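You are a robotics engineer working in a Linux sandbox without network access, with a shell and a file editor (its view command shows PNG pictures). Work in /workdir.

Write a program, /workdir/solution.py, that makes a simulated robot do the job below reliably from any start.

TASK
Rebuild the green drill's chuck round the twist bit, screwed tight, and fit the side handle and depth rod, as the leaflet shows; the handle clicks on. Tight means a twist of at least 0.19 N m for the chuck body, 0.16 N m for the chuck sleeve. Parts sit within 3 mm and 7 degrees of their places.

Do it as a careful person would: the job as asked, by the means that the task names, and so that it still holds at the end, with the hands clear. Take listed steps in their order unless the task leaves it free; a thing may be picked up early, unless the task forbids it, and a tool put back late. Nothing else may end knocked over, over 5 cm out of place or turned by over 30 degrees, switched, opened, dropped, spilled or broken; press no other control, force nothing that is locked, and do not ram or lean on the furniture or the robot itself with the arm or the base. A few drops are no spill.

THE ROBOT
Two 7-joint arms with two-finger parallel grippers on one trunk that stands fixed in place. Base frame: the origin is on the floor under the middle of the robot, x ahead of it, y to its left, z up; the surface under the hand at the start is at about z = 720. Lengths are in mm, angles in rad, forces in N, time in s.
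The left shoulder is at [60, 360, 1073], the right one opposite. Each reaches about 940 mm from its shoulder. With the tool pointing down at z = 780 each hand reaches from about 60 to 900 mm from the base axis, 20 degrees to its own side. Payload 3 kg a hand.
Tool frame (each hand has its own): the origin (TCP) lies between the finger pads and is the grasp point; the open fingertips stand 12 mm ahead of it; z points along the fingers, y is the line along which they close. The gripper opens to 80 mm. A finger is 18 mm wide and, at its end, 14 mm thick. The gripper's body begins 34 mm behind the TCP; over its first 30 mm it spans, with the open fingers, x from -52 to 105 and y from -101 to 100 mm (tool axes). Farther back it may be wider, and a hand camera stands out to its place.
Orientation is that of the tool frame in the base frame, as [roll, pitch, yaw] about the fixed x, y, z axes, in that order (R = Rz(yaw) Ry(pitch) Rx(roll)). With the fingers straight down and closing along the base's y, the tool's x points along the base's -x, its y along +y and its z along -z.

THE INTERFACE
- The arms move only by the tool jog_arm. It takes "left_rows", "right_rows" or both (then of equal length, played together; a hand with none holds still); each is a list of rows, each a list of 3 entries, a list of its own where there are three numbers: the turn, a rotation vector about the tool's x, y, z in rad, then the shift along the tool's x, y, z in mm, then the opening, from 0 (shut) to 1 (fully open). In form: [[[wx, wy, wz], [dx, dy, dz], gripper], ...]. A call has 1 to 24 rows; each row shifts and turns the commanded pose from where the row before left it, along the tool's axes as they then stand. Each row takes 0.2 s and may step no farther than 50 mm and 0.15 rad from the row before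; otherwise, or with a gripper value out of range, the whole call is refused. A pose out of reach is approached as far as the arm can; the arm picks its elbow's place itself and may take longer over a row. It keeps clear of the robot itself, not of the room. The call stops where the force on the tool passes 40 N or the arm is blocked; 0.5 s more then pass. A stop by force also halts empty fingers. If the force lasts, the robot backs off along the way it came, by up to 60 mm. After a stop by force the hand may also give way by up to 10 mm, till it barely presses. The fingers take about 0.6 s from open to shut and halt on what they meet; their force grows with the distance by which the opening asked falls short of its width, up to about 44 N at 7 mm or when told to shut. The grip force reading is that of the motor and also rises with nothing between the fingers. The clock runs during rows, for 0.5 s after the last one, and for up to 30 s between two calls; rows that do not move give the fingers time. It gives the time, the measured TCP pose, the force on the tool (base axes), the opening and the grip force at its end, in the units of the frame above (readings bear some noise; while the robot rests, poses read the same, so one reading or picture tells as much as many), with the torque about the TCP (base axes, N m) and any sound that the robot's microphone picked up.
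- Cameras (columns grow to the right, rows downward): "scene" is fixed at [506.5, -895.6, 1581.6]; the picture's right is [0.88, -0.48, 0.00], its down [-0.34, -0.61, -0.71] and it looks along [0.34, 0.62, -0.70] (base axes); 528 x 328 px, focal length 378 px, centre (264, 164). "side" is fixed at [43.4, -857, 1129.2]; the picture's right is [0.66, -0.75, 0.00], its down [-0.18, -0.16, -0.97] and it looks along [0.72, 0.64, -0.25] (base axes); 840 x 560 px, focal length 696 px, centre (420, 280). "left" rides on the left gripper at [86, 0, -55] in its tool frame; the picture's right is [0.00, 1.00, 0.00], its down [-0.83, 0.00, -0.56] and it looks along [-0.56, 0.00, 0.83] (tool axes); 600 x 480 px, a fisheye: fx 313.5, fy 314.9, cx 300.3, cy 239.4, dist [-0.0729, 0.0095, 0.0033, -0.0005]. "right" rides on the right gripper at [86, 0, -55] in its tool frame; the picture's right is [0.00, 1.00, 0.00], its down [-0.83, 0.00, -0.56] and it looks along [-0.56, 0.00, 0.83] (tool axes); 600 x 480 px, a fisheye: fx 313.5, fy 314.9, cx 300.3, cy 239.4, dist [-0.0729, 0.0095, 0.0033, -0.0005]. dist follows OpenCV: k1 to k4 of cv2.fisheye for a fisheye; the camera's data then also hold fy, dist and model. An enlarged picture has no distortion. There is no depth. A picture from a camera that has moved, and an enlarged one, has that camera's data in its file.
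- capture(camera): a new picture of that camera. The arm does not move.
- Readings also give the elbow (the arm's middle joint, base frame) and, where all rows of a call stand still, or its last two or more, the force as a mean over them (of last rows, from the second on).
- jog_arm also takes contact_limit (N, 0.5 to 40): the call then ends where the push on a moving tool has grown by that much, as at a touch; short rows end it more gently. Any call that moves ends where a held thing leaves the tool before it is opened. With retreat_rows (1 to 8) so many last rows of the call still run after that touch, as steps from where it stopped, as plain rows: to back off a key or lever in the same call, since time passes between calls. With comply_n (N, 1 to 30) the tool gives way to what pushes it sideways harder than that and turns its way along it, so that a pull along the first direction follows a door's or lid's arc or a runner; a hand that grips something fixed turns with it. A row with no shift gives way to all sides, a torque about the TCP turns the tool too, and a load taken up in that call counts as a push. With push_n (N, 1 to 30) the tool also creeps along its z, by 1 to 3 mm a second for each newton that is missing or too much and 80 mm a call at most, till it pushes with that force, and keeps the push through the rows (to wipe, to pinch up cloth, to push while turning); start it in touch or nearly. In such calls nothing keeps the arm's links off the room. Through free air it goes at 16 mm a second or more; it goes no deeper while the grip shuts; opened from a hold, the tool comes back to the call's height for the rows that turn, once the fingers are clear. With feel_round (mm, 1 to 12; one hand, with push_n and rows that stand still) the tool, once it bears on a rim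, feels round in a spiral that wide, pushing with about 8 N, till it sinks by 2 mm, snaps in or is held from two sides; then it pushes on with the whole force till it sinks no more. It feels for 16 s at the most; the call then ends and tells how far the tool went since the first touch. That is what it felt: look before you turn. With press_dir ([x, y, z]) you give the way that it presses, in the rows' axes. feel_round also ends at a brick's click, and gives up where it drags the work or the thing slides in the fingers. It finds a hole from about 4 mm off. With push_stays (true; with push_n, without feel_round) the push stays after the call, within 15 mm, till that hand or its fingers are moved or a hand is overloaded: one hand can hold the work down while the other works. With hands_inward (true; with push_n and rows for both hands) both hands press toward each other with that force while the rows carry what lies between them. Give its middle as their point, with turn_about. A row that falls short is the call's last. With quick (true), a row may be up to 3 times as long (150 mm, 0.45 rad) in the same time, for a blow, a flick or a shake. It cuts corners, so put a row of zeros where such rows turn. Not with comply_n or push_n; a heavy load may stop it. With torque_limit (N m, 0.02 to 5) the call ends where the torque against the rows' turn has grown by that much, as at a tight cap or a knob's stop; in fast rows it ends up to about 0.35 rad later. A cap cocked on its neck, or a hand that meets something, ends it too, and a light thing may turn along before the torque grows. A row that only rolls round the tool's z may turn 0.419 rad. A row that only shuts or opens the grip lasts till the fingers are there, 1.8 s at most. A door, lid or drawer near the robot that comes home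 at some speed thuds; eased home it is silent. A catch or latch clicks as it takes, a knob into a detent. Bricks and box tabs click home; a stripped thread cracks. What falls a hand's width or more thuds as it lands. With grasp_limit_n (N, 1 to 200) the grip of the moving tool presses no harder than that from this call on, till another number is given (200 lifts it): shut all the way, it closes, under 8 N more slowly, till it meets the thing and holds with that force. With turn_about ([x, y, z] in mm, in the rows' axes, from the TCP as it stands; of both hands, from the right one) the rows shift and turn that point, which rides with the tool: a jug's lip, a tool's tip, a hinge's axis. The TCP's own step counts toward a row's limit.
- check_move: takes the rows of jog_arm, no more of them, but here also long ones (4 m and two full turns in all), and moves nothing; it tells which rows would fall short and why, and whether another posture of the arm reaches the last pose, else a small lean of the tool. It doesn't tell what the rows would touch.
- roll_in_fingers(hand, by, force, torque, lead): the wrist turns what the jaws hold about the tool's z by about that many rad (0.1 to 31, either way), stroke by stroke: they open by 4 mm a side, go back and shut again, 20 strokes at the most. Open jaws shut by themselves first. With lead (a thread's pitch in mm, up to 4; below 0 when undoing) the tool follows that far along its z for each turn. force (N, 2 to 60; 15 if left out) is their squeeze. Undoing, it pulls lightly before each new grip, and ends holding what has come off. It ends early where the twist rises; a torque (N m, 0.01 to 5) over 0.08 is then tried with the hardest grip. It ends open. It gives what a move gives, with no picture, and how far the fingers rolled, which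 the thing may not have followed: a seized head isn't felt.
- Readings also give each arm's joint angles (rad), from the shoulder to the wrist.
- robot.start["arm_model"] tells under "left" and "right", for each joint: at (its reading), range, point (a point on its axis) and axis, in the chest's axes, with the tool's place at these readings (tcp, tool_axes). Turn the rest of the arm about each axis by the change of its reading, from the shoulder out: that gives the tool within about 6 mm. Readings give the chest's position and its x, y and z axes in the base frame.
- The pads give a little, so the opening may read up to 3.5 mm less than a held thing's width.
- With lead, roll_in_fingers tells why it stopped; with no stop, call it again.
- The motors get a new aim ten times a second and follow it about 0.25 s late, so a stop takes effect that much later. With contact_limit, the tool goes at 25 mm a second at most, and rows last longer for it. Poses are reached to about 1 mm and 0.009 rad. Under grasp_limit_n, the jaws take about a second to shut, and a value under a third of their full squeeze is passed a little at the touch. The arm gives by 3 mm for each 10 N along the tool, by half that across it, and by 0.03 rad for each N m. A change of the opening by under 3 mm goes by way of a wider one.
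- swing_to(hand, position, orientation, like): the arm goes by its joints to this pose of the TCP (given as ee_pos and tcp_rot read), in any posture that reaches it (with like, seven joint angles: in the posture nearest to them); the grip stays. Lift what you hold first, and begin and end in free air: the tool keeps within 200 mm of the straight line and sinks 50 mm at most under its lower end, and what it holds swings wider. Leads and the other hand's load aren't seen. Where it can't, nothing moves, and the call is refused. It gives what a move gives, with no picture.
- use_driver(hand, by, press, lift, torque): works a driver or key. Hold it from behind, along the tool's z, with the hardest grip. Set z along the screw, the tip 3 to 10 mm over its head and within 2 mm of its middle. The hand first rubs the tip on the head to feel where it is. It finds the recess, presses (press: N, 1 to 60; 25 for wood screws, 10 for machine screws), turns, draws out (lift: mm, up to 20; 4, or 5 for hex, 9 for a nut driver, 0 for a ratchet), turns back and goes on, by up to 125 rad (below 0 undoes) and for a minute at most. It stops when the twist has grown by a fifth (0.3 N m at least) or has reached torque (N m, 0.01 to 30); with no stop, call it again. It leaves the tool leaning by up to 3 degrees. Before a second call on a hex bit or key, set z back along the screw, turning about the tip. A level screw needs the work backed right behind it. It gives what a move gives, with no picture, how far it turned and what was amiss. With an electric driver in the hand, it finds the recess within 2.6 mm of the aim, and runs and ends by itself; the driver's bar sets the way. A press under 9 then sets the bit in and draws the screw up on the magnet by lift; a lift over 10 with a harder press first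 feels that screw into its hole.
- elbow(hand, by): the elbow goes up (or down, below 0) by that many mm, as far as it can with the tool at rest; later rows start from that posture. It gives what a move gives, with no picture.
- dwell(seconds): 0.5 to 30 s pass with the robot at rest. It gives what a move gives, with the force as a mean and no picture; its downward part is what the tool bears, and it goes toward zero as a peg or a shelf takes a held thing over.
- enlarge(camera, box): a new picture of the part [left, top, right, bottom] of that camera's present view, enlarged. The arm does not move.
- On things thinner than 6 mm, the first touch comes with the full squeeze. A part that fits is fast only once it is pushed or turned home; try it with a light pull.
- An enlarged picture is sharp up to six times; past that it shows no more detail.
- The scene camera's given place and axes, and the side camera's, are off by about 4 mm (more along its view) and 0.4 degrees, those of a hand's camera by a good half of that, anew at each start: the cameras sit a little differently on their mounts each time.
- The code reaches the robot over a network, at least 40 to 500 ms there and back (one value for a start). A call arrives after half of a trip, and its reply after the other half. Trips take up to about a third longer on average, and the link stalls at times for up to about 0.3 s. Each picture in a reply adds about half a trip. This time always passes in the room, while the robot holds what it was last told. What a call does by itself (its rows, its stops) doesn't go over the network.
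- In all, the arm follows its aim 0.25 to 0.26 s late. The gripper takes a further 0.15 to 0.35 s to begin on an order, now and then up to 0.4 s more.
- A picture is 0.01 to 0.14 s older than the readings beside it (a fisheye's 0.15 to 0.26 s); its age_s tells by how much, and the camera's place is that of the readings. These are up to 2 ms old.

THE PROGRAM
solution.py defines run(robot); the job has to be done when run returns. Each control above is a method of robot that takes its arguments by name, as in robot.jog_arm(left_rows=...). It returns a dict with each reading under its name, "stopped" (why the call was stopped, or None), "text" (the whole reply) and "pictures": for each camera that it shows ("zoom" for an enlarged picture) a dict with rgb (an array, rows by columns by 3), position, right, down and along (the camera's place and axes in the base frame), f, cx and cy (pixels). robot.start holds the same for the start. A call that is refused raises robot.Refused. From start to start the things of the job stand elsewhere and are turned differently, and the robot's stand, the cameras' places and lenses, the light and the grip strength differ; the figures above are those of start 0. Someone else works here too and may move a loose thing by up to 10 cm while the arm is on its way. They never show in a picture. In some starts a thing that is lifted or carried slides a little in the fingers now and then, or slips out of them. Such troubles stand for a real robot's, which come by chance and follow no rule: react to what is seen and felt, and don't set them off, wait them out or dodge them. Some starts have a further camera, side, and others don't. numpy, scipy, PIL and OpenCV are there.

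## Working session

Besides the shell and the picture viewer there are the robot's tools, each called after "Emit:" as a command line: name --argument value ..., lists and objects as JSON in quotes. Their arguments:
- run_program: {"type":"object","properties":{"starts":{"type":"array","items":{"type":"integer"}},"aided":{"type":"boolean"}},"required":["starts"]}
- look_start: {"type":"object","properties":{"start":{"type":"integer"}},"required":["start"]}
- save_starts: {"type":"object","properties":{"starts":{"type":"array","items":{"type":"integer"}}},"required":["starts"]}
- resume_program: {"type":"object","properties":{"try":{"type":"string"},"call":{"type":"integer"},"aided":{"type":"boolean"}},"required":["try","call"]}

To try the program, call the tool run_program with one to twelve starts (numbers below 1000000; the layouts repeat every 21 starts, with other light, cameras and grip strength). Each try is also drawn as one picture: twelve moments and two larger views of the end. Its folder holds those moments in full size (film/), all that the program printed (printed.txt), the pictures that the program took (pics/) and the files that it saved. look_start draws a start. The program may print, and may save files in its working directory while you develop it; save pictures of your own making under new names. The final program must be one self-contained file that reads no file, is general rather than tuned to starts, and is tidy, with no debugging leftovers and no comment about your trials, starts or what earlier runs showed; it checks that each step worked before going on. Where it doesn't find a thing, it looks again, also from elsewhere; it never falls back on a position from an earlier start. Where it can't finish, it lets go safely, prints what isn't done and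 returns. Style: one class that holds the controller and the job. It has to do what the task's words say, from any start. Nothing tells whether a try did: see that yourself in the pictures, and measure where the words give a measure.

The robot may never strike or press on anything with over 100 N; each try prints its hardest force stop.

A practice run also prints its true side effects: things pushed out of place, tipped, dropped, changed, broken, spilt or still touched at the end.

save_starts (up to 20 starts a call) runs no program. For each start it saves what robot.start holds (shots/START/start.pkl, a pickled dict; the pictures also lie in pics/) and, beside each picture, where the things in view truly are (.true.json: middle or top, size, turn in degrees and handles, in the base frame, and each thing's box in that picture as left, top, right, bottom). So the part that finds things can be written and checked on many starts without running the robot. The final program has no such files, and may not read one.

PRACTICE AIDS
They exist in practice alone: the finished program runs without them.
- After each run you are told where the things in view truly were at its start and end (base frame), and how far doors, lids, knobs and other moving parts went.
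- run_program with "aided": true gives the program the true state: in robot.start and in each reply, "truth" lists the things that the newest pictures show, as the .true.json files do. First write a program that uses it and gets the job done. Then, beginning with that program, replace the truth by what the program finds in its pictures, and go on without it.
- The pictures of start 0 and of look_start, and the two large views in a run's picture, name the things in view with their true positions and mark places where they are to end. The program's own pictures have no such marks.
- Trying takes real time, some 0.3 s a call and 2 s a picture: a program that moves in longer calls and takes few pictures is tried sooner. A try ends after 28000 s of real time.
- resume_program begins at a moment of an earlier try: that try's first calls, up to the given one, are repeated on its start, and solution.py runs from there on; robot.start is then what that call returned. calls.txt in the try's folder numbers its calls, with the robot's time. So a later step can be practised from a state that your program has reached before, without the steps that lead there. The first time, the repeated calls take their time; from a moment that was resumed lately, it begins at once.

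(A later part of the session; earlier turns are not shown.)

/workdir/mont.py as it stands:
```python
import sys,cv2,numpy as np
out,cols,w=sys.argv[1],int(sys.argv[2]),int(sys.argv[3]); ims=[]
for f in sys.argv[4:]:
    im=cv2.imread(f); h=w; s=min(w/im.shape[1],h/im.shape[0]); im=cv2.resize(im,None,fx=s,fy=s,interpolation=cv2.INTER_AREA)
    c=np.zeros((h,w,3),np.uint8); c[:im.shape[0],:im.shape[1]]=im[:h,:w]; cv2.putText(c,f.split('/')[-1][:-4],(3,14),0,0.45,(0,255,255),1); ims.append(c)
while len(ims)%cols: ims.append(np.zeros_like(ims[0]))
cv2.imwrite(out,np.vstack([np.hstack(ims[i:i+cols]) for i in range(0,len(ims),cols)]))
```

Emit:
run_program --starts '[1,22,43,3,6,8,9,10,11,12,15,20]' --aided true

```text
start 1: the program ran to its end; ended at 170 s after 89 calls; force stops 0; side effects: none; picture: runs/016_start1/film.png
truly, at the start (base frame, mm): chuck jaw middle [775.0, 281.0, 761.0], turned -90.0 degrees; chuck jaw middle [775.0, 231.0, 761.0], turned -90.0 degrees; chuck jaw middle [775.0, 181.0, 761.0], turned -90.0 degrees; lacing twist bit middle [825.0, 230.0, 772.0], turned -90.0 degrees; depth rod middle [825.0, 170.0, 787.0], turned -90.0 degrees; side handle middle [691.0, 372.0, 735.0], turned 16.0 degrees; chuck body middle [725.0, -301.0, 736.0], turned 74.0 degrees; chuck sleeve middle [637.0, -168.0, 738.0], turned -172.0 degrees
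truly, at the end (base frame, mm): chuck jaw middle [775.0, 281.0, 761.0], turned -90.0 degrees; chuck jaw middle [775.0, 231.0, 761.0], turned -90.0 degrees; chuck jaw middle [775.0, 181.0, 761.0], turned -90.0 degrees; lacing twist bit middle [825.0, 230.0, 772.0], turned -90.0 degrees; depth rod middle [825.0, 170.0, 787.0], turned -90.0 degrees; side handle middle [683.0, 39.0, 735.0], turned -106.0 degrees; chuck body middle [725.0, -301.0, 736.0], turned 74.0 degrees; chuck sleeve middle [637.0, -168.0, 738.0], turned -172.0 degrees
#43 t=75.9 Trouble: the side handle slipped out of the fingers.
#51 t=0 Trouble: the side handle is not where it was.
#83 t=148.2 Trouble: the side handle slipped out of the fingers.
#88 t=0 Trouble: the side handle cannot be gripped where it lies.
#88 t=0 Trouble: the side handle cannot be gripped where it lies.
#88 t=0 Trouble: the side handle cannot be gripped where it lies.
#89 t=169.6 Not fitted: side handle, chuck body, chuck jaw, twist bit, chuck sleeve, depth rod; the side handle cannot be gripped where it lies.

start 22: the program ran to its end; ended at 459 s after 185 calls; force stops 1, the hardest at 40 N; side effects: none; picture: runs/016_start22/film.png
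truly, at the start (base frame, mm): chuck jaw middle [775.0, 281.0, 761.0], turned -90.0 degrees; chuck jaw middle [775.0, 231.0, 761.0], turned -90.0 degrees; chuck jaw middle [775.0, 181.0, 761.0], turned -90.0 degrees; lacing twist bit middle [825.0, 230.0, 772.0], turned -90.0 degrees; depth rod middle [825.0, 170.0, 787.0], turned -90.0 degrees; side handle middle [691.0, 372.0, 735.0], turned 16.0 degrees; chuck body middle [726.0, -301.0, 736.0], turned 74.0 degrees; chuck sleeve middle [637.0, -168.0, 738.0], turned -172.0 degrees
truly, at the end (base frame, mm): chuck jaw middle [781.0, -22.0, 978.0], turned 81.0 degrees; chuck jaw middle [775.0, 231.0, 761.0], turned -90.0 degrees; chuck jaw middle [775.0, 181.0, 761.0], turned -90.0 degrees; lacing twist bit middle [825.0, 230.0, 772.0], turned -90.0 degrees; depth rod middle [825.0, 170.0, 787.0], turned -90.0 degrees; side handle middle [781.0, 15.0, 933.0], turned -91.0 degrees; chuck body middle [780.0, -30.0, 961.0], turned 80.0 degrees; chuck sleeve middle [637.0, -168.0, 738.0], turned -172.0 degrees
#171 t=0 Trouble: the chuck jaw is not where it was.
#184 t=0 Trouble: the chuck jaw cannot be gripped where it lies.
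#184 t=0 Trouble: the chuck jaw cannot be gripped where it lies.
#184 t=0 Trouble: the chuck jaw cannot be gripped where it lies.
#184 t=0 Trouble: the chuck jaw cannot be gripped where it lies.
#184 t=0 Trouble: the chuck jaw cannot be gripped where it lies.
#185 t=458.8 Not fitted: chuck jaw, twist bit, chuck sleeve, depth rod; the chuck jaw cannot be gripped where it lies.

start 43: the program ran to its end; ended at 396 s after 190 calls; force stops 0; side effects: none; picture: runs/016_start43/film.png
truly, at the start (base frame, mm): chuck jaw middle [775.0, 281.0, 761.0], turned -90.0 degrees; chuck jaw middle [775.0, 231.0, 761.0], turned -90.0 degrees; chuck jaw middle [775.0, 181.0, 761.0], turned -90.0 degrees; lacing twist bit middle [825.0, 230.0, 772.0], turned -90.0 degrees; depth rod middle [825.0, 170.0, 787.0], turned -90.0 degrees; side handle middle [691.0, 372.0, 735.0], turned 16.0 degrees; chuck body middle [726.0, -301.0, 736.0], turned 74.0 degrees; chuck sleeve middle [637.0, -168.0, 738.0], turned -172.0 degrees
truly, at the end (base frame, mm): chuck jaw middle [782.0, -22.0, 978.0], turned 75.0 degrees; chuck jaw middle [775.0, 231.0, 761.0], turned -90.0 degrees; chuck jaw middle [775.0, 181.0, 761.0], turned -90.0 degrees; lacing twist bit middle [825.0, 230.0, 772.0], turned -90.0 degrees; depth rod middle [825.0, 170.0, 787.0], turned -90.0 degrees; side handle middle [781.0, 15.0, 933.0], turned -91.0 degrees; chuck body middle [780.0, -30.0, 961.0], turned 76.0 degrees; chuck sleeve middle [637.0, -168.0, 738.0], turned -172.0 degrees
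#175 t=0 Trouble: the chuck jaw is not where it was.
#189 t=0 Trouble: the chuck jaw cannot be gripped where it lies.
#189 t=0 Trouble: the chuck jaw cannot be gripped where it lies.
#189 t=0 Trouble: the chuck jaw cannot be gripped where it lies.
#189 t=0 Trouble: the chuck jaw cannot be gripped where it lies.
#189 t=0 Trouble: the chuck jaw cannot be gripped where it lies.
#190 t=395.8 Not fitted: chuck jaw, twist bit, chuck sleeve, depth rod; the chuck jaw cannot be gripped where it lies.

start 3: the program ran to its end; ended at 524 s after 270 calls; force stops 0; side effects: none; picture: runs/016_start3/film.png
truly, at the start (base frame, mm): chuck jaw middle [775.0, 181.0, 761.0], turned -90.0 degrees; chuck jaw middle [775.0, 131.0, 761.0], turned -90.0 degrees; chuck jaw middle [775.0, 81.0, 761.0], turned -90.0 degrees; lacing twist bit middle [825.0, 130.0, 772.0], turned -90.0 degrees; depth rod middle [825.0, 70.0, 787.0], turned -90.0 degrees; side handle middle [669.0, 132.0, 735.0], turned 122.0 degrees; chuck body middle [656.0, -159.0, 736.0], turned -32.0 degrees; chuck sleeve middle [650.0, -300.0, 738.0], turned -43.0 degrees; spare burr middle [825.0, 190.0, 756.0], turned -90.0 degrees
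truly, at the end (base frame, mm): chuck jaw middle [779.0, -121.0, 978.0], turned 94.0 degrees; chuck jaw middle [775.0, 131.0, 761.0], turned -90.0 degrees; chuck jaw middle [775.0, 81.0, 761.0], turned -90.0 degrees; lacing twist bit middle [825.0, 130.0, 772.0], turned -90.0 degrees; depth rod middle [825.0, 70.0, 787.0], turned -90.0 degrees; side handle middle [780.0, -85.0, 933.0], turned -89.0 degrees; chuck body middle [780.0, -130.0, 961.0], turned -26.0 degrees; chuck sleeve middle [650.0, -300.0, 738.0], turned -43.0 degrees
#161 t=331.6 Trouble: the chuck jaw does not stay in its place.
#175 t=0 Trouble: the chuck jaw is not where it was.
#188 t=0 Trouble: the chuck jaw is not where it was.
#243 t=0 Trouble: the chuck jaw is not where it was.
#256 t=0 Trouble: the chuck jaw is not where it was.
#269 t=0 Trouble: the chuck jaw is not where it was.
#270 t=523.6 Not fitted: chuck jaw, twist bit, chuck sleeve, depth rod; the chuck jaw is not where it was.

start 6: the program ran to its end; ended at 563 s after 244 calls; force stops 0; side effects: none; picture: runs/016_start6/film.png
truly, at the start (base frame, mm): chuck jaw middle [775.0, 181.0, 761.0], turned -90.0 degrees; chuck jaw middle [775.0, 131.0, 761.0], turned -90.0 degrees; chuck jaw middle [775.0, 81.0, 761.0], turned -90.0 degrees; lacing twist bit middle [825.0, 130.0, 772.0], turned -90.0 degrees; depth rod middle [825.0, 70.0, 787.0], turned -90.0 degrees; side handle middle [666.0, 61.0, 735.0], turned 60.0 degrees; chuck body middle [847.0, -344.0, 736.0], turned -97.0 degrees; chuck sleeve middle [634.0, -140.0, 738.0], turned -134.0 degrees; spare burr middle [825.0, 190.0, 756.0], turned -90.0 degrees
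truly, at the end (base frame, mm): chuck jaw middle [788.0, -129.0, 978.0], turned 3.0 degrees; chuck jaw middle [775.0, 131.0, 761.0], turned -90.0 degrees; chuck jaw middle [775.0, 81.0, 761.0], turned -90.0 degrees; lacing twist bit middle [825.0, 130.0, 772.0], turned -90.0 degrees; depth rod middle [825.0, 70.0, 787.0], turned -90.0 degrees; side handle middle [780.0, -85.0, 933.0], turned -90.0 degrees; chuck body middle [780.0, -130.0, 961.0], turned 2.0 degrees; chuck sleeve middle [634.0, -140.0, 738.0], turned -134.0 degrees
#39 t=89.5 Trouble: the side handle slipped out of the fingers.
#56 t=134.5 Trouble: the side handle slipped out of the fingers.
#73 t=179.6 Trouble: the side handle slipped out of the fingers.
#229 t=0 Trouble: the chuck jaw is not where it was.
#242 t=0 Trouble: the chuck jaw cannot be gripped where it lies.
#242 t=0 Trouble: the chuck jaw cannot be gripped where it lies.
#242 t=0 Trouble: the chuck jaw cannot be gripped where it lies.
#242 t=0 Trouble: the chuck jaw cannot be gripped where it lies.
#242 t=0 Trouble: the chuck jaw cannot be gripped where it lies.
#244 t=562.4 Not fitted: chuck jaw, twist bit, chuck sleeve, depth rod; the chuck jaw cannot be gripped where it lies.

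start 8: the program ran to its end; ended at 934 s after 431 calls; force stops 1, the hardest at 41 N; side effects: none; picture: runs/016_start8/film.png
truly, at the start (base frame, mm): chuck jaw middle [775.0, 281.0, 761.0], turned -90.0 degrees; chuck jaw middle [775.0, 231.0, 761.0], turned -90.0 degrees; chuck jaw middle [775.0, 181.0, 761.0], turned -90.0 degrees; lacing twist bit middle [825.0, 230.0, 772.0], turned -90.0 degrees; depth rod middle [825.0, 170.0, 787.0], turned -90.0 degrees; side handle middle [678.0, 209.0, 735.0], turned 63.0 degrees; chuck body middle [823.0, -383.0, 736.0], turned -3.0 degrees; chuck sleeve middle [698.0, 24.0, 738.0], turned -74.0 degrees
truly, at the end (base frame, mm): chuck jaw middle [783.0, -22.0, 978.0], turned 72.0 degrees; chuck jaw middle [772.0, -31.0, 978.0], turned -169.0 degrees; chuck jaw middle [786.0, -36.0, 978.0], turned -49.0 degrees; lacing twist bit middle [780.0, -30.0, 1009.0], turned -25.0 degrees; depth rod middle [780.0, -70.0, 969.0], turned -12.0 degrees; side handle middle [781.0, 15.0, 933.0], turned -91.0 degrees; chuck body middle [780.0, -30.0, 961.0], turned -49.0 degrees; chuck sleeve middle [780.0, -30.0, 973.0], turned 57.0 degrees
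#73 t=0 Trouble: the chuck body is not where it was.
#431 t=933.7 The chuck is rebuilt and tight; the side handle and the depth rod are on.

start 9: the program ran to its end; ended at 362 s after 160 calls; force stops 0; side effects: none; picture: runs/016_start9/film.png
truly, at the start (base frame, mm): chuck jaw middle [775.0, 281.0, 761.0], turned -90.0 degrees; chuck jaw middle [775.0, 231.0, 761.0], turned -90.0 degrees; chuck jaw middle [775.0, 181.0, 761.0], turned -90.0 degrees; lacing twist bit middle [825.0, 230.0, 772.0], turned -90.0 degrees; depth rod middle [825.0, 170.0, 787.0], turned -90.0 degrees; side handle middle [633.0, 77.0, 735.0], turned 51.0 degrees; chuck body middle [702.0, -247.0, 736.0], turned 17.0 degrees; chuck sleeve middle [637.0, -434.0, 738.0], turned 91.0 degrees
truly, at the end (base frame, mm): chuck jaw middle [787.0, -26.0, 978.0], turned 25.0 degrees; chuck jaw middle [775.0, 231.0, 761.0], turned -90.0 degrees; chuck jaw middle [775.0, 181.0, 761.0], turned -90.0 degrees; lacing twist bit middle [825.0, 230.0, 772.0], turned -90.0 degrees; depth rod middle [825.0, 170.0, 787.0], turned -90.0 degrees; side handle middle [781.0, 15.0, 933.0], turned -91.0 degrees; chuck body middle [780.0, -30.0, 961.0], turned 25.0 degrees; chuck sleeve middle [637.0, -434.0, 738.0], turned 91.0 degrees
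#146 t=0 Trouble: the chuck jaw is not where it was.
#159 t=0 Trouble: the chuck jaw cannot be gripped where it lies.
#159 t=0 Trouble: the chuck jaw cannot be gripped where it lies.
#159 t=0 Trouble: the chuck jaw cannot be gripped where it lies.
#159 t=0 Trouble: the chuck jaw cannot be gripped where it lies.
#159 t=0 Trouble: the chuck jaw cannot be gripped where it lies.
#160 t=361.8 Not fitted: chuck jaw, twist bit, chuck sleeve, depth rod; the chuck jaw cannot be gripped where it lies.

start 10: the program ran to its end; ended at 506 s after 219 calls; force stops 0; side effects: none; picture: runs/016_start10/film.png
truly, at the start (base frame, mm): chuck jaw middle [775.0, 181.0, 761.0], turned -90.0 degrees; chuck jaw middle [775.0, 131.0, 761.0], turned -90.0 degrees; chuck jaw middle [775.0, 81.0, 761.0], turned -90.0 degrees; lacing twist bit middle [825.0, 130.0, 772.0], turned -90.0 degrees; depth rod middle [825.0, 70.0, 787.0], turned -90.0 degrees; side handle middle [665.0, -21.0, 735.0], turned -88.0 degrees; chuck body middle [709.0, -385.0, 736.0], turned -148.0 degrees; chuck sleeve middle [679.0, -170.0, 738.0], turned -172.0 degrees
truly, at the end (base frame, mm): chuck jaw middle [779.0, -121.0, 978.0], turned 97.0 degrees; chuck jaw middle [775.0, 131.0, 761.0], turned -90.0 degrees; chuck jaw middle [775.0, 81.0, 761.0], turned -90.0 degrees; lacing twist bit middle [825.0, 130.0, 772.0], turned -90.0 degrees; depth rod middle [825.0, 70.0, 787.0], turned -90.0 degrees; side handle middle [780.0, -85.0, 933.0], turned -90.0 degrees; chuck body middle [780.0, -130.0, 961.0], turned -143.0 degrees; chuck sleeve middle [679.0, -170.0, 738.0], turned -172.0 degrees
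#38 t=91.6 Trouble: the side handle slipped out of the fingers.
#191 t=0 Trouble: the chuck jaw is not where it was.
#208 t=0 Trouble: the chuck jaw is not where it was.
#218 t=0 Trouble: the chuck jaw cannot be gripped where it lies.
#218 t=0 Trouble: the chuck jaw cannot be gripped where it lies.
#218 t=0 Trouble: the chuck jaw cannot be gripped where it lies.
#218 t=0 Trouble: the chuck jaw cannot be gripped where it lies.
#219 t=505.9 Not fitted: chuck jaw, twist bit, chuck sleeve, depth rod; the chuck jaw cannot be gripped where it lies.

start 11: the program ran to its end; ended at 486 s after 198 calls; force stops 0; side effects: none; picture: runs/016_start11/film.png
truly, at the start (base frame, mm): chuck jaw middle [775.0, 181.0, 761.0], turned -90.0 degrees; chuck jaw middle [775.0, 131.0, 761.0], turned -90.0 degrees; chuck jaw middle [775.0, 81.0, 761.0], turned -90.0 degrees; lacing twist bit middle [825.0, 130.0, 772.0], turned -90.0 degrees; depth rod middle [825.0, 70.0, 787.0], turned -90.0 degrees; side handle middle [686.0, 201.0, 735.0], turned 80.0 degrees; chuck body middle [625.0, -143.0, 736.0], turned 52.0 degrees; chuck sleeve middle [701.0, -424.0, 738.0], turned -42.0 degrees
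truly, at the end (base frame, mm): chuck jaw middle [635.0, 33.0, 736.0], turned -16.0 degrees; chuck jaw middle [775.0, 131.0, 761.0], turned -90.0 degrees; chuck jaw middle [775.0, 81.0, 761.0], turned -90.0 degrees; lacing twist bit middle [825.0, 130.0, 772.0], turned -90.0 degrees; depth rod middle [825.0, 70.0, 787.0], turned -90.0 degrees; side handle middle [780.0, -85.0, 933.0], turned -91.0 degrees; chuck body middle [780.0, -130.0, 961.0], turned 55.0 degrees; chuck sleeve middle [701.0, -424.0, 738.0], turned -42.0 degrees
#141 t=352.3 Trouble: the chuck jaw slipped out of the fingers.
#151 t=0 Trouble: the chuck jaw is not where it was.
#166 t=0 Trouble: the chuck jaw is not where it was.
#178 t=436.3 Trouble: the chuck jaw slipped out of the fingers.
#179 t=438.0 Trouble: the right hand met something.
#196 t=0 Trouble: the chuck jaw is not where it was.
#198 t=485.3 Not fitted: chuck jaw, twist bit, chuck sleeve, depth rod; the chuck jaw is not where it was.

start 12: the program ran to its end; ended at 395 s after 174 calls; force stops 0; side effects: none; picture: runs/016_start12/film.png
truly, at the start (base frame, mm): chuck jaw middle [775.0, 181.0, 761.0], turned -90.0 degrees; chuck jaw middle [775.0, 131.0, 761.0], turned -90.0 degrees; chuck jaw middle [775.0, 81.0, 761.0], turned -90.0 degrees; lacing twist bit middle [825.0, 130.0, 772.0], turned -90.0 degrees; depth rod middle [825.0, 70.0, 787.0], turned -90.0 degrees; side handle middle [636.0, -136.0, 735.0], turned 127.0 degrees; chuck body middle [753.0, -532.0, 736.0], turned 97.0 degrees; chuck sleeve middle [594.0, -376.0, 738.0], turned -44.0 degrees
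truly, at the end (base frame, mm): chuck jaw middle [778.0, -122.0, 978.0], turned 102.0 degrees; chuck jaw middle [775.0, 131.0, 761.0], turned -90.0 degrees; chuck jaw middle [775.0, 81.0, 761.0], turned -90.0 degrees; lacing twist bit middle [825.0, 130.0, 772.0], turned -90.0 degrees; depth rod middle [825.0, 70.0, 787.0], turned -90.0 degrees; side handle middle [781.0, -85.0, 933.0], turned -91.0 degrees; chuck body middle [780.0, -130.0, 961.0], turned 102.0 degrees; chuck sleeve middle [594.0, -376.0, 738.0], turned -44.0 degrees
#160 t=0 Trouble: the chuck jaw is not where it was.
#173 t=0 Trouble: the chuck jaw cannot be gripped where it lies.
#173 t=0 Trouble: the chuck jaw cannot be gripped where it lies.
#173 t=0 Trouble: the chuck jaw cannot be gripped where it lies.
#173 t=0 Trouble: the chuck jaw cannot be gripped where it lies.
#173 t=0 Trouble: the chuck jaw cannot be gripped where it lies.
#174 t=394.9 Not fitted: chuck jaw, twist bit, chuck sleeve, depth rod; the chuck jaw cannot be gripped where it lies.

start 15: the program ran to its end; ended at 690 s after 347 calls; force stops 0; side effects: none; picture: runs/016_start15/film.png
truly, at the start (base frame, mm): chuck jaw middle [775.0, 281.0, 761.0], turned -90.0 degrees; chuck jaw middle [775.0, 231.0, 761.0], turned -90.0 degrees; chuck jaw middle [775.0, 181.0, 761.0], turned -90.0 degrees; lacing twist bit middle [825.0, 230.0, 772.0], turned -90.0 degrees; depth rod middle [825.0, 170.0, 787.0], turned -90.0 degrees; side handle middle [665.0, 261.0, 735.0], turned 130.0 degrees; chuck body middle [701.0, -249.0, 736.0], turned 173.0 degrees; chuck sleeve middle [637.0, -325.0, 738.0], turned 10.0 degrees; spare burr middle [825.0, 290.0, 756.0], turned -90.0 degrees
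truly, at the end (base frame, mm): chuck jaw middle [784.0, -23.0, 978.0], turned 59.0 degrees; chuck jaw middle [770.0, -29.0, 978.0], turned -2.0 degrees; chuck jaw middle [775.0, 181.0, 761.0], turned -90.0 degrees; lacing twist bit middle [825.0, 230.0, 772.0], turned -90.0 degrees; depth rod middle [825.0, 170.0, 787.0], turned -90.0 degrees; side handle middle [779.0, 15.0, 933.0], turned -89.0 degrees; chuck body middle [780.0, -30.0, 961.0], turned 179.0 degrees; chuck sleeve middle [637.0, -325.0, 738.0], turned 10.0 degrees
#61 t=127.3 Trouble: the side handle slipped out of the fingers.
#214 t=452.3 Trouble: the chuck jaw slipped out of the fingers.
#250 t=514.7 Trouble: the chuck jaw does not stay in its place.
#264 t=0 Trouble: the chuck jaw is not where it was.
#278 t=0 Trouble: the chuck jaw is not where it was.
#332 t=0 Trouble: the chuck jaw is nowhere to be seen.
#346 t=0 Trouble: the chuck jaw is not where it was.
#347 t=689.5 Not fitted: chuck jaw, twist bit, chuck sleeve, depth rod; the chuck jaw is not where it was.

start 20: the program ran to its end; ended at 83 s after 33 calls; force stops 0; side effects: none; picture: runs/016_start20/film.png
truly, at the start (base frame, mm): chuck jaw middle [775.0, 281.0, 761.0], turned -90.0 degrees; chuck jaw middle [775.0, 231.0, 761.0], turned -90.0 degrees; chuck jaw middle [775.0, 181.0, 761.0], turned -90.0 degrees; lacing twist bit middle [825.0, 230.0, 772.0], turned -90.0 degrees; depth rod middle [825.0, 170.0, 787.0], turned -90.0 degrees; side handle middle [822.0, 76.0, 735.0], turned 13.0 degrees; chuck body middle [700.0, -173.0, 736.0], turned -74.0 degrees; chuck sleeve middle [591.0, -185.0, 738.0], turned -120.0 degrees
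truly, at the end (base frame, mm): chuck jaw middle [775.0, 281.0, 761.0], turned -90.0 degrees; chuck jaw middle [775.0, 231.0, 761.0], turned -90.0 degrees; chuck jaw middle [775.0, 181.0, 761.0], turned -90.0 degrees; lacing twist bit middle [825.0, 230.0, 772.0], turned -90.0 degrees; depth rod middle [825.0, 170.0, 787.0], turned -90.0 degrees; side handle middle [822.0, 76.0, 735.0], turned 13.0 degrees; chuck body middle [700.0, -173.0, 736.0], turned -74.0 degrees; chuck sleeve middle [591.0, -185.0, 738.0], turned -120.0 degrees
#32 t=0 Trouble: the side handle cannot be gripped where it lies.
#32 t=0 Trouble: the side handle cannot be gripped where it lies.
#32 t=0 Trouble: the side handle cannot be gripped where it lies.
#32 t=0 Trouble: the side handle cannot be gripped where it lies.
#32 t=0 Trouble: the side handle cannot be gripped where it lies.
#32 t=0 Trouble: the side handle cannot be gripped where it lies.
#33 t=82.9 Not fitted: side handle, chuck body, chuck jaw, twist bit, chuck sleeve, depth rod; the side handle cannot be gripped where it lies.
```

```bash
cd /workdir; cat tmp/q4.txt; grep -h "look_closely RACK" runs/016*/log.txt | cut -c1-120;  grep "pick JAW" runs/016*/log.txt | grep 'z\[745' | cut -c6-170; grep -h "sits" runs/016*/log.txt | grep fit| cut -c1-150
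```

```text
0 [(np.float64(0.0), np.float64(0.56), (354, 40), 20), (np.float64(0.0), np.float64(0.51), (354, 35), 20), (np.float64(0.0), np.float64(0.49), (354, 35), 14), (np.float64(0.0), np.float64(0.43), (354, 30), 20), (np.float64(0.0), np.float64(0.41), (354, 30), 14)]
-10 [(np.float64(0.0), np.float64(0.41), (354, 35), 20), (np.float64(0.0), np.float64(0.39), (354, 35), 14), (np.float64(0.0), np.float64(0.29), (354, 30), 20), (np.float64(0.0), np.float64(0.28), (6, 25), 20), (np.float64(0.0), np.float64(0.26), (354, 30), 14)]
10 [(np.float64(0.0), np.float64(0.57), (354, 35), 20), (np.float64(0.0), np.float64(0.55), (354, 35), 14), (np.float64(0.0), np.float64(0.51), (354, 30), 20), (np.float64(0.0), np.float64(0.49), (354, 30), 14), (np.float64(0.0), np.float64(0.43), (354, 25), 20)]
-20 [(np.float64(0.0), np.float64(0.34), (6, 30), 20), (np.float64(0.0), np.float64(0.28), (192, -25), 14), (np.float64(0.0), np.float64(0.24), (354, 35), 20), (np.float64(0.0), np.float64(0.09), (192, -20), 14), (np.float64(0.0), np.float64(0.04), (6, 25), 20)]
20 [(np.float64(0.0), np.float64(0.58), (354, 35), 20), (np.float64(0.0), np.float64(0.56), (354, 30), 20), (np.float64(0.0), np.float64(0.49), (354, 25), 20), (np.float64(0.0), np.float64(0.47), (354, 25), 14), (np.float64(0.0), np.float64(0.37), (354, 20), 14)]
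-30 [(np.float64(0.0), np.float64(0.37), (180, -20), 20), (np.float64(0.0), np.float64(0.15), (180, -15), 20), (np.float64(0.0), np.float64(0.0), (192, -20), 20), (np.float64(-1.0), np.float64(-1.0), (204, -45), 14), (np.float64(-1.0), np.float64(-1.0), (198, 45), 14)]
30 [(np.float64(0.0), np.float64(0.44), (354, 20), 20), (np.float64(0.0), np.float64(0.3), (354, 15), 20), (np.float64(0.0), np.float64(0.27), (6, 20), 20), (np.float64(-1.0), np.float64(-1.0), (198, -10), 14), (np.float64(-1.0), np.float64(-1.0), (198, -15), 14)]
  fit 26 look_closely RACK [800.43 230.05 753.99] yaw-89.7 tilt0.0 share=0.77 
  fit 24 look_closely RACK [800.66 130.27 753.41] yaw-89.8 tilt0.0 share=0.86 
  fit 24 look_closely RACK [800.21 129.54 753.46] yaw-89.8 tilt0.0 share=0.86 
  fit 25 look_closely RACK [800.67 129.75 753.6 ] yaw-90.0 tilt0.0 share=0.80 
  fit 27 look_closely RACK [800.77 229.96 753.59] yaw-89.8 tilt0.0 share=0.86 
  fit 28 look_closely RACK [800.57 230.15 753.79] yaw-90.0 tilt0.0 share=0.80 
  fit 25 look_closely RACK [800.76 230.18 753.48] yaw-89.7 tilt0.0 share=0.86 
  fit 25 look_closely RACK [800.44 130.37 753.35] yaw-89.7 tilt0.0 share=0.84 
  fit 25 look_closely RACK [800.67 230.45 753.24] yaw-89.9 tilt0.0 share=0.84 
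  fit 25 look_closely RACK [800.62 129.59 753.73] yaw-90.0 tilt0.0 share=0.79 
  fit 24 look_closely RACK [800.88 230.18 753.77] yaw-89.9 tilt0.0 share=0.78 
  fit 25 look_closely RACK [800.53 229.91 753.48] yaw-89.9 tilt0.0 share=0.88 
016_start10/log.txt:  fit 150 pick JAW [774.73 179.26 743.74] yaw-89.8 tilt0.0 share=0.96 err[-0.3 -0.7 -1.3] true yaw-90.0 tilt0 z[745.0, 777.0]
016_start10/log.txt:  fit 191 pick JAW [774.48 130.08 743.94] yaw-89.8 tilt0.0 share=0.33 err[-0.5  0.1 -1.1] true yaw-90.0 tilt0 z[745.0, 777.0]
016_start10/log.txt:  fit 208 pick JAW [521.48 -56.87 720.01] yaw76.3 tilt0.0 share=0.27 err[-253.8 -138.8  -25. ] true yaw-90.0 tilt0 z[745.0, 777.0]
016_start11/log.txt:  fit 135 pick JAW [775.02 179.1  743.92] yaw-89.8 tilt0.0 share=0.97 err[ 0.  -0.9 -1.1] true yaw-90.0 tilt0 z[745.0, 777.0]
016_start12/log.txt:  fit 122 pick JAW [775.04 179.32 743.76] yaw-90.0 tilt0.0 share=0.94 err[ 0.  -0.7 -1.2] true yaw-90.0 tilt0 z[745.0, 777.0]
016_start12/log.txt:  fit 160 pick JAW [775.01 127.27 744.13] yaw-90.0 tilt0.0 share=0.39 err[ 0.  -2.7 -0.9] true yaw-90.0 tilt0 z[745.0, 777.0]
016_start15/log.txt:  fit 168 pick JAW [775.05 279.15 743.93] yaw-89.8 tilt0.0 share=0.95 err[ 0.  -0.8 -1.1] true yaw-90.0 tilt0 z[745.0, 777.0]
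016_start15/log.txt:  fit 205 pick JAW [774.76 229.85 744.15] yaw-89.8 tilt0.0 share=0.56 err[-0.2 -0.1 -0.9] true yaw-90.0 tilt0 z[745.0, 777.0]
016_start15/log.txt:  fit 264 pick JAW [511.46 -31.21 720.  ] yaw-74.6 tilt0.0 share=0.04 err[-263.8 -211.2  -25. ] true yaw-90.0 tilt0 z[745.0, 777.0]
016_start15/log.txt:  fit 278 pick JAW [519.64 -34.49 720.01] yaw-100.6 tilt0.0 share=0.39 err[-255.2 -214.5  -25. ] true yaw-90.0 tilt0 z[745.0, 777.0]
016_start15/log.txt:  fit 346 pick JAW [517.75 -23.88 719.97] yaw-95.2 tilt0.0 share=0.34 err[-257.2 -203.9  -25. ] true yaw-90.0 tilt0 z[745.0, 777.0]
016_start22/log.txt:  fit 133 pick JAW [774.98 279.3  743.83] yaw-89.7 tilt0.0 share=0.98 err[-0.  -0.7 -1.2] true yaw-90.0 tilt0 z[745.0, 777.0]
016_start22/log.txt:  fit 171 pick JAW [774.85 230.23 743.99] yaw-89.7 tilt0.0 share=0.32 err[-0.2  0.2 -1. ] true yaw-90.0 tilt0 z[745.0, 777.0]
016_start3/log.txt:  fit 123 pick JAW [774.82 179.29 743.78] yaw-89.7 tilt0.0 share=0.95 err[-0.2 -0.7 -1.2] true yaw-90.0 tilt0 z[745.0, 777.0]
016_start3/log.txt:  fit 175 pick JAW [516.62 -44.48 720.01] yaw77.4 tilt0.0 share=0.26 err[-258.6 -126.5  -25. ] true yaw-90.0 tilt0 z[745.0, 777.0]
016_start3/log.txt:  fit 243 pick JAW [532.97 -79.44 720.02] yaw14.5 tilt0.0 share=0.02 err[-243.  -160.7  -25. ] true yaw-90.0 tilt0 z[745.0, 777.0]
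016_start43/log.txt:  fit 142 pick JAW [774.82 279.32 743.69] yaw-89.9 tilt0.0 share=0.96 err[-0.2 -0.7 -1.3] true yaw-90.0 tilt0 z[745.0, 777.0]
016_start43/log.txt:  fit 175 pick JAW [773.96 230.24 743.77] yaw-89.9 tilt0.0 share=0.45 err[-1.   0.2 -1.2] true yaw-90.0 tilt0 z[745.0, 777.0]
016_start6/log.txt:  fit 186 pick JAW [775.03 179.85 743.9 ] yaw-90.0 tilt0.0 share=0.94 err[ 0.  -0.2 -1.1] true yaw-90.0 tilt0 z[745.0, 777.0]
016_start6/log.txt:  fit 229 pick JAW [770.52 127.3  744.19] yaw-90.0 tilt0.0 share=0.35 err[-4.5 -2.7 -0.8] true yaw-90.0 tilt0 z[745.0, 777.0]
016_start8/log.txt:  fit 146 pick JAW [774.83 280.11 744.03] yaw-89.9 tilt0.0 share=0.94 err[-0.2  0.1 -1. ] true yaw-90.0 tilt0 z[745.0, 777.0]
016_start8/log.txt:  fit 179 pick JAW [775.51 230.3  744.12] yaw-89.9 tilt0.0 share=0.61 err[ 0.5  0.3 -0.9] true yaw-90.0 tilt0 z[745.0, 777.0]
016_start8/log.txt:  fit 215 pick JAW [775.57 180.27 744.17] yaw-89.9 tilt0.0 share=0.61 err[ 0.6  0.3 -0.8] true yaw-90.0 tilt0 z[745.0, 777.0]
016_start9/log.txt:  fit 122 pick JAW [775.11 278.64 744.01] yaw-89.9 tilt0.0 share=0.96 err[ 0.1 -1.4 -1. ] true yaw-90.0 tilt0 z[745.0, 777.0]
016_start9/log.txt:  fit 146 pick JAW [772.58 226.5  743.99] yaw-89.9 tilt0.0 share=0.40 err[-2.4 -3.5 -1. ] true yaw-90.0 tilt0 z[745.0, 777.0]
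  fit 87 sits HANDLE [ 780.34 -129.53  917.4 ] yaw-90.4 tilt0.1 share=0.74 err[ 0.7  0.7 -0.6] true yaw-90.0 tilt0 z[918.0, 948.0]
  fit 107 sits BODY [ 780.28 -129.58  948.65] yaw0.0 tilt0.1 share=0.80 err[ 0.3  0.4 -0.3] true yaw-148.0 tilt0 z[949.0, 982.0]
  fit 185 sits JAW [ 779.14 -120.54  961.41] yaw96.3 tilt0.1 share=0.78 err[ 0.2 -0.5 -0.6] true yaw97.0 tilt0 z[962.0, 994.0]
  fit 68 sits HANDLE [ 780.03 -130.03  917.2 ] yaw-90.5 tilt0.2 share=0.76 err[ 0.4  0.2 -0.9] true yaw-91.0 tilt0 z[918.0, 948.0]
  fit 90 sits BODY [ 780.09 -130.1   948.8 ] yaw0.1 tilt0.1 share=0.80 err[ 0.1 -0.1 -0.2] true yaw52.0 tilt0 z[949.0, 982.0]
  fit 54 sits HANDLE [ 780.18 -129.92  917.82] yaw-90.9 tilt0.2 share=0.76 err[-0.1  0.3 -0.3] true yaw-91.0 tilt0 z[918.0, 948.0]
  fit 72 sits BODY [ 780.16 -129.79  948.62] yaw0.2 tilt0.1 share=0.84 err[ 0.1  0.2 -0.4] true yaw97.0 tilt0 z[949.0, 982.0]
  fit 154 sits JAW [ 778.3  -121.21  961.41] yaw99.0 tilt0.0 share=0.84 err[ 0.4 -0.2 -0.6] true yaw102.0 tilt0 z[962.0, 994.0]
  fit 91 sits HANDLE [779.93 -30.1  918.  ] yaw-88.6 tilt0.1 share=0.70 err[-0.1  0.2 -0.1] true yaw-89.0 tilt0 z[918.0, 948.0]
  fit 108 sits BODY [779.73 -30.09 948.73] yaw-0.0 tilt0.1 share=0.79 err[-0.3 -0.1 -0.3] true yaw173.0 tilt0 z[949.0, 982.0]
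  fit 200 sits JAW [784.78 -22.19 961.71] yaw58.7 tilt0.0 share=0.91 err[ 0.3 -0.  -0.3] true yaw59.0 tilt0 z[962.0, 994.0]
  fit 243 sits JAW [771.27 -29.27 957.36] yaw-179.2 tilt0.0 share=0.67 err[ 2.3 -0.2 -4.6] true yaw-2.0 tilt0 z[962.0, 994.0]
  fit 246 sits JAW [771.26 -29.23 955.64] yaw-177.2 tilt0.1 share=0.75 err[ 2.3 -0.2 -6.4] true yaw-2.0 tilt0 z[962.0, 994.0]
  fit 249 sits JAW [771.26 -29.67 954.75] yaw177.5 tilt0.0 share=0.67 err[ 2.3 -0.7 -7.3] true yaw-2.0 tilt0 z[962.0, 994.0]
  fit 69 sits HANDLE [780.06 -29.66 917.13] yaw-90.9 tilt0.1 share=0.78 err[-0.2  0.6 -0.9] true yaw-91.0 tilt0 z[918.0, 948.0]
  fit 88 sits BODY [780.29 -29.61 948.65] yaw0.2 tilt0.2 share=0.85 err[ 0.2  0.3 -0.3] true yaw77.0 tilt0 z[949.0, 982.0]
  fit 166 sits JAW [781.59 -20.82 961.6 ] yaw83.1 tilt0.1 share=0.87 err[ 0.5  0.2 -0.4] true yaw81.0 tilt0 z[962.0, 994.0]
  fit 52 sits HANDLE [ 779.87 -129.73  917.38] yaw-89.4 tilt0.2 share=0.76 err[-0.6  0.6 -0.8] true yaw-89.0 tilt0 z[918.0, 948.0]
  fit 72 sits BODY [ 780.21 -129.93  948.79] yaw-0.1 tilt0.1 share=0.88 err[ 0.2  0.1 -0.2] true yaw-32.0 tilt0 z[949.0, 982.0]
  fit 154 sits JAW [ 779.3  -120.69  954.45] yaw96.3 tilt0.2 share=0.76 err[ 0.5 -0.7 -7.6] true yaw94.0 tilt0 z[962.0, 994.0]
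  fit 157 sits JAW [ 779.49 -120.68  954.62] yaw90.3 tilt0.0 share=0.70 err[ 0.5 -0.7 -7.4] true yaw94.0 tilt0 z[962.0, 994.0]
  fit 160 sits JAW [ 779.83 -120.67  956.33] yaw89.4 tilt0.0 share=0.87 err[ 0.8 -0.7 -5.7] true yaw94.0 tilt0 z[962.0, 994.0]
  fit 69 sits HANDLE [780.05 -29.63 917.3 ] yaw-91.1 tilt0.4 share=0.74 err[-0.1  0.7 -1.1] true yaw-91.0 tilt0 z[918.0, 948.0]
  fit 88 sits BODY [780.27 -29.59 948.48] yaw0.0 tilt0.1 share=0.77 err[ 0.3  0.4 -0.5] true yaw74.0 tilt0 z[949.0, 982.0]
  fit 170 sits JAW [782.13 -20.62 961.85] yaw73.1 tilt0.0 share=0.73 err[-0.2  0.4 -0.1] true yaw75.0 tilt0 z[962.0, 994.0]
  fit 122 sits HANDLE [ 780.12 -129.97  917.66] yaw-90.0 tilt0.3 share=0.63 err[ 0.1  0.4 -0.7] true yaw-90.0 tilt0 z[918.0, 948.0]
  fit 142 sits BODY [ 780.35 -129.97  948.19] yaw0.1 tilt0.2 share=0.82 err[ 0.3  0.  -0.8] true yaw-6.0 tilt0 z[949.0, 982.0]
  fit 224 sits JAW [ 789.15 -129.83  962.  ] yaw-0.8 tilt0.0 share=0.63 err[ 0.2 -0.8  0. ] true yaw3.0 tilt0 z[962.0, 994.0]
  fit 70 sits HANDLE [780.07 -29.44 917.54] yaw-90.8 tilt0.1 share=0.73 err[-0.3  0.8 -0.6] true yaw-91.0 tilt0 z[918.0, 948.0]
  fit 98 sits BODY [780.36 -29.51 948.58] yaw-0.0 tilt0.2 share=0.84 err[ 0.3  0.5 -0.4] true yaw-50.0 tilt0 z[949.0, 982.0]
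  fit 174 sits JAW [782.36 -20.64 961.54] yaw73.9 tilt0.0 share=0.52 err[ 0.1  0.4 -0.5] true yaw76.0 tilt0 z[962.0, 994.0]
  fit 211 sits JAW [771.19 -31.67 961.05] yaw-162.1 tilt0.2 share=0.87 err[ 0.2  0.6 -0.9] true yaw-164.0 tilt0 z[962.0, 994.0]
  fit 251 sits JAW [786.93 -35.61 961.14] yaw-43.3 tilt0.1 share=0.92 err[ 0.2  0.1 -0.9] true yaw-44.0 tilt0 z[962.0, 994.0]
  fit 280 sits BIT [780.11 -29.41 961.51] yaw-3.8 tilt0.0 share=0.76 err[ 0.1  0.6 -1. ] true yaw-20.0 tilt0 z[962.0, 1055.0]
  fit 306 sits SLEEVE [780.15 -29.5  959.93] yaw-83.8 tilt0.3 share=0.93 err[ 0.1  0.6 -0.1] true yaw63.0 tilt0 z[960.0, 996.0]
  fit 401 sits SLEEVE [780.09 -29.76 955.63] yaw-0.0 tilt0.8 share=0.92 err[0.3 0.3 0.6] true yaw57.0 tilt0 z[955.0, 991.0]
  fit 428 sits ROD [780.01 -70.03 906.02] yaw19.1 tilt0.0 share=0.82 err[-0.  -0.  -0.5] true yaw-12.0 tilt0 z[906.0, 1031.0]
  fit 57 sits HANDLE [780.07 -30.03 918.01] yaw-91.1 tilt0.2 share=0.67 err[-0.   0.2 -0.1] true yaw-91.0 tilt0 z[918.0, 948.0]
  fit 75 sits BODY [780.23 -30.12 948.66] yaw-0.1 tilt0.2 share=0.82 err[ 0.2 -0.1 -0.3] true yaw20.0 tilt0 z[949.0, 982.0]
  fit 141 sits JAW [788.33 -25.97 961.55] yaw22.8 tilt0.1 share=0.94 err[ 0.4 -0.3 -0.4] true yaw25.0 tilt0 z[962.0, 994.0]
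```

```bash
cd /workdir; python mont.py tmp/m.png 4 420 runs/016_start10/ov/0191* runs/016_start12/ov/0160* runs/016_start6/ov/0229* runs/016_start9/ov/0146* runs/016_start22/ov/0171* runs/016_start3/ov/0154* runs/016_start3/ov/0160* runs/016_start15/ov/0243* runs/016_start3/ov/0175* runs/016_start10/ov/0024* runs/016_start10/ov/0150*
```

```text
(no output)
```

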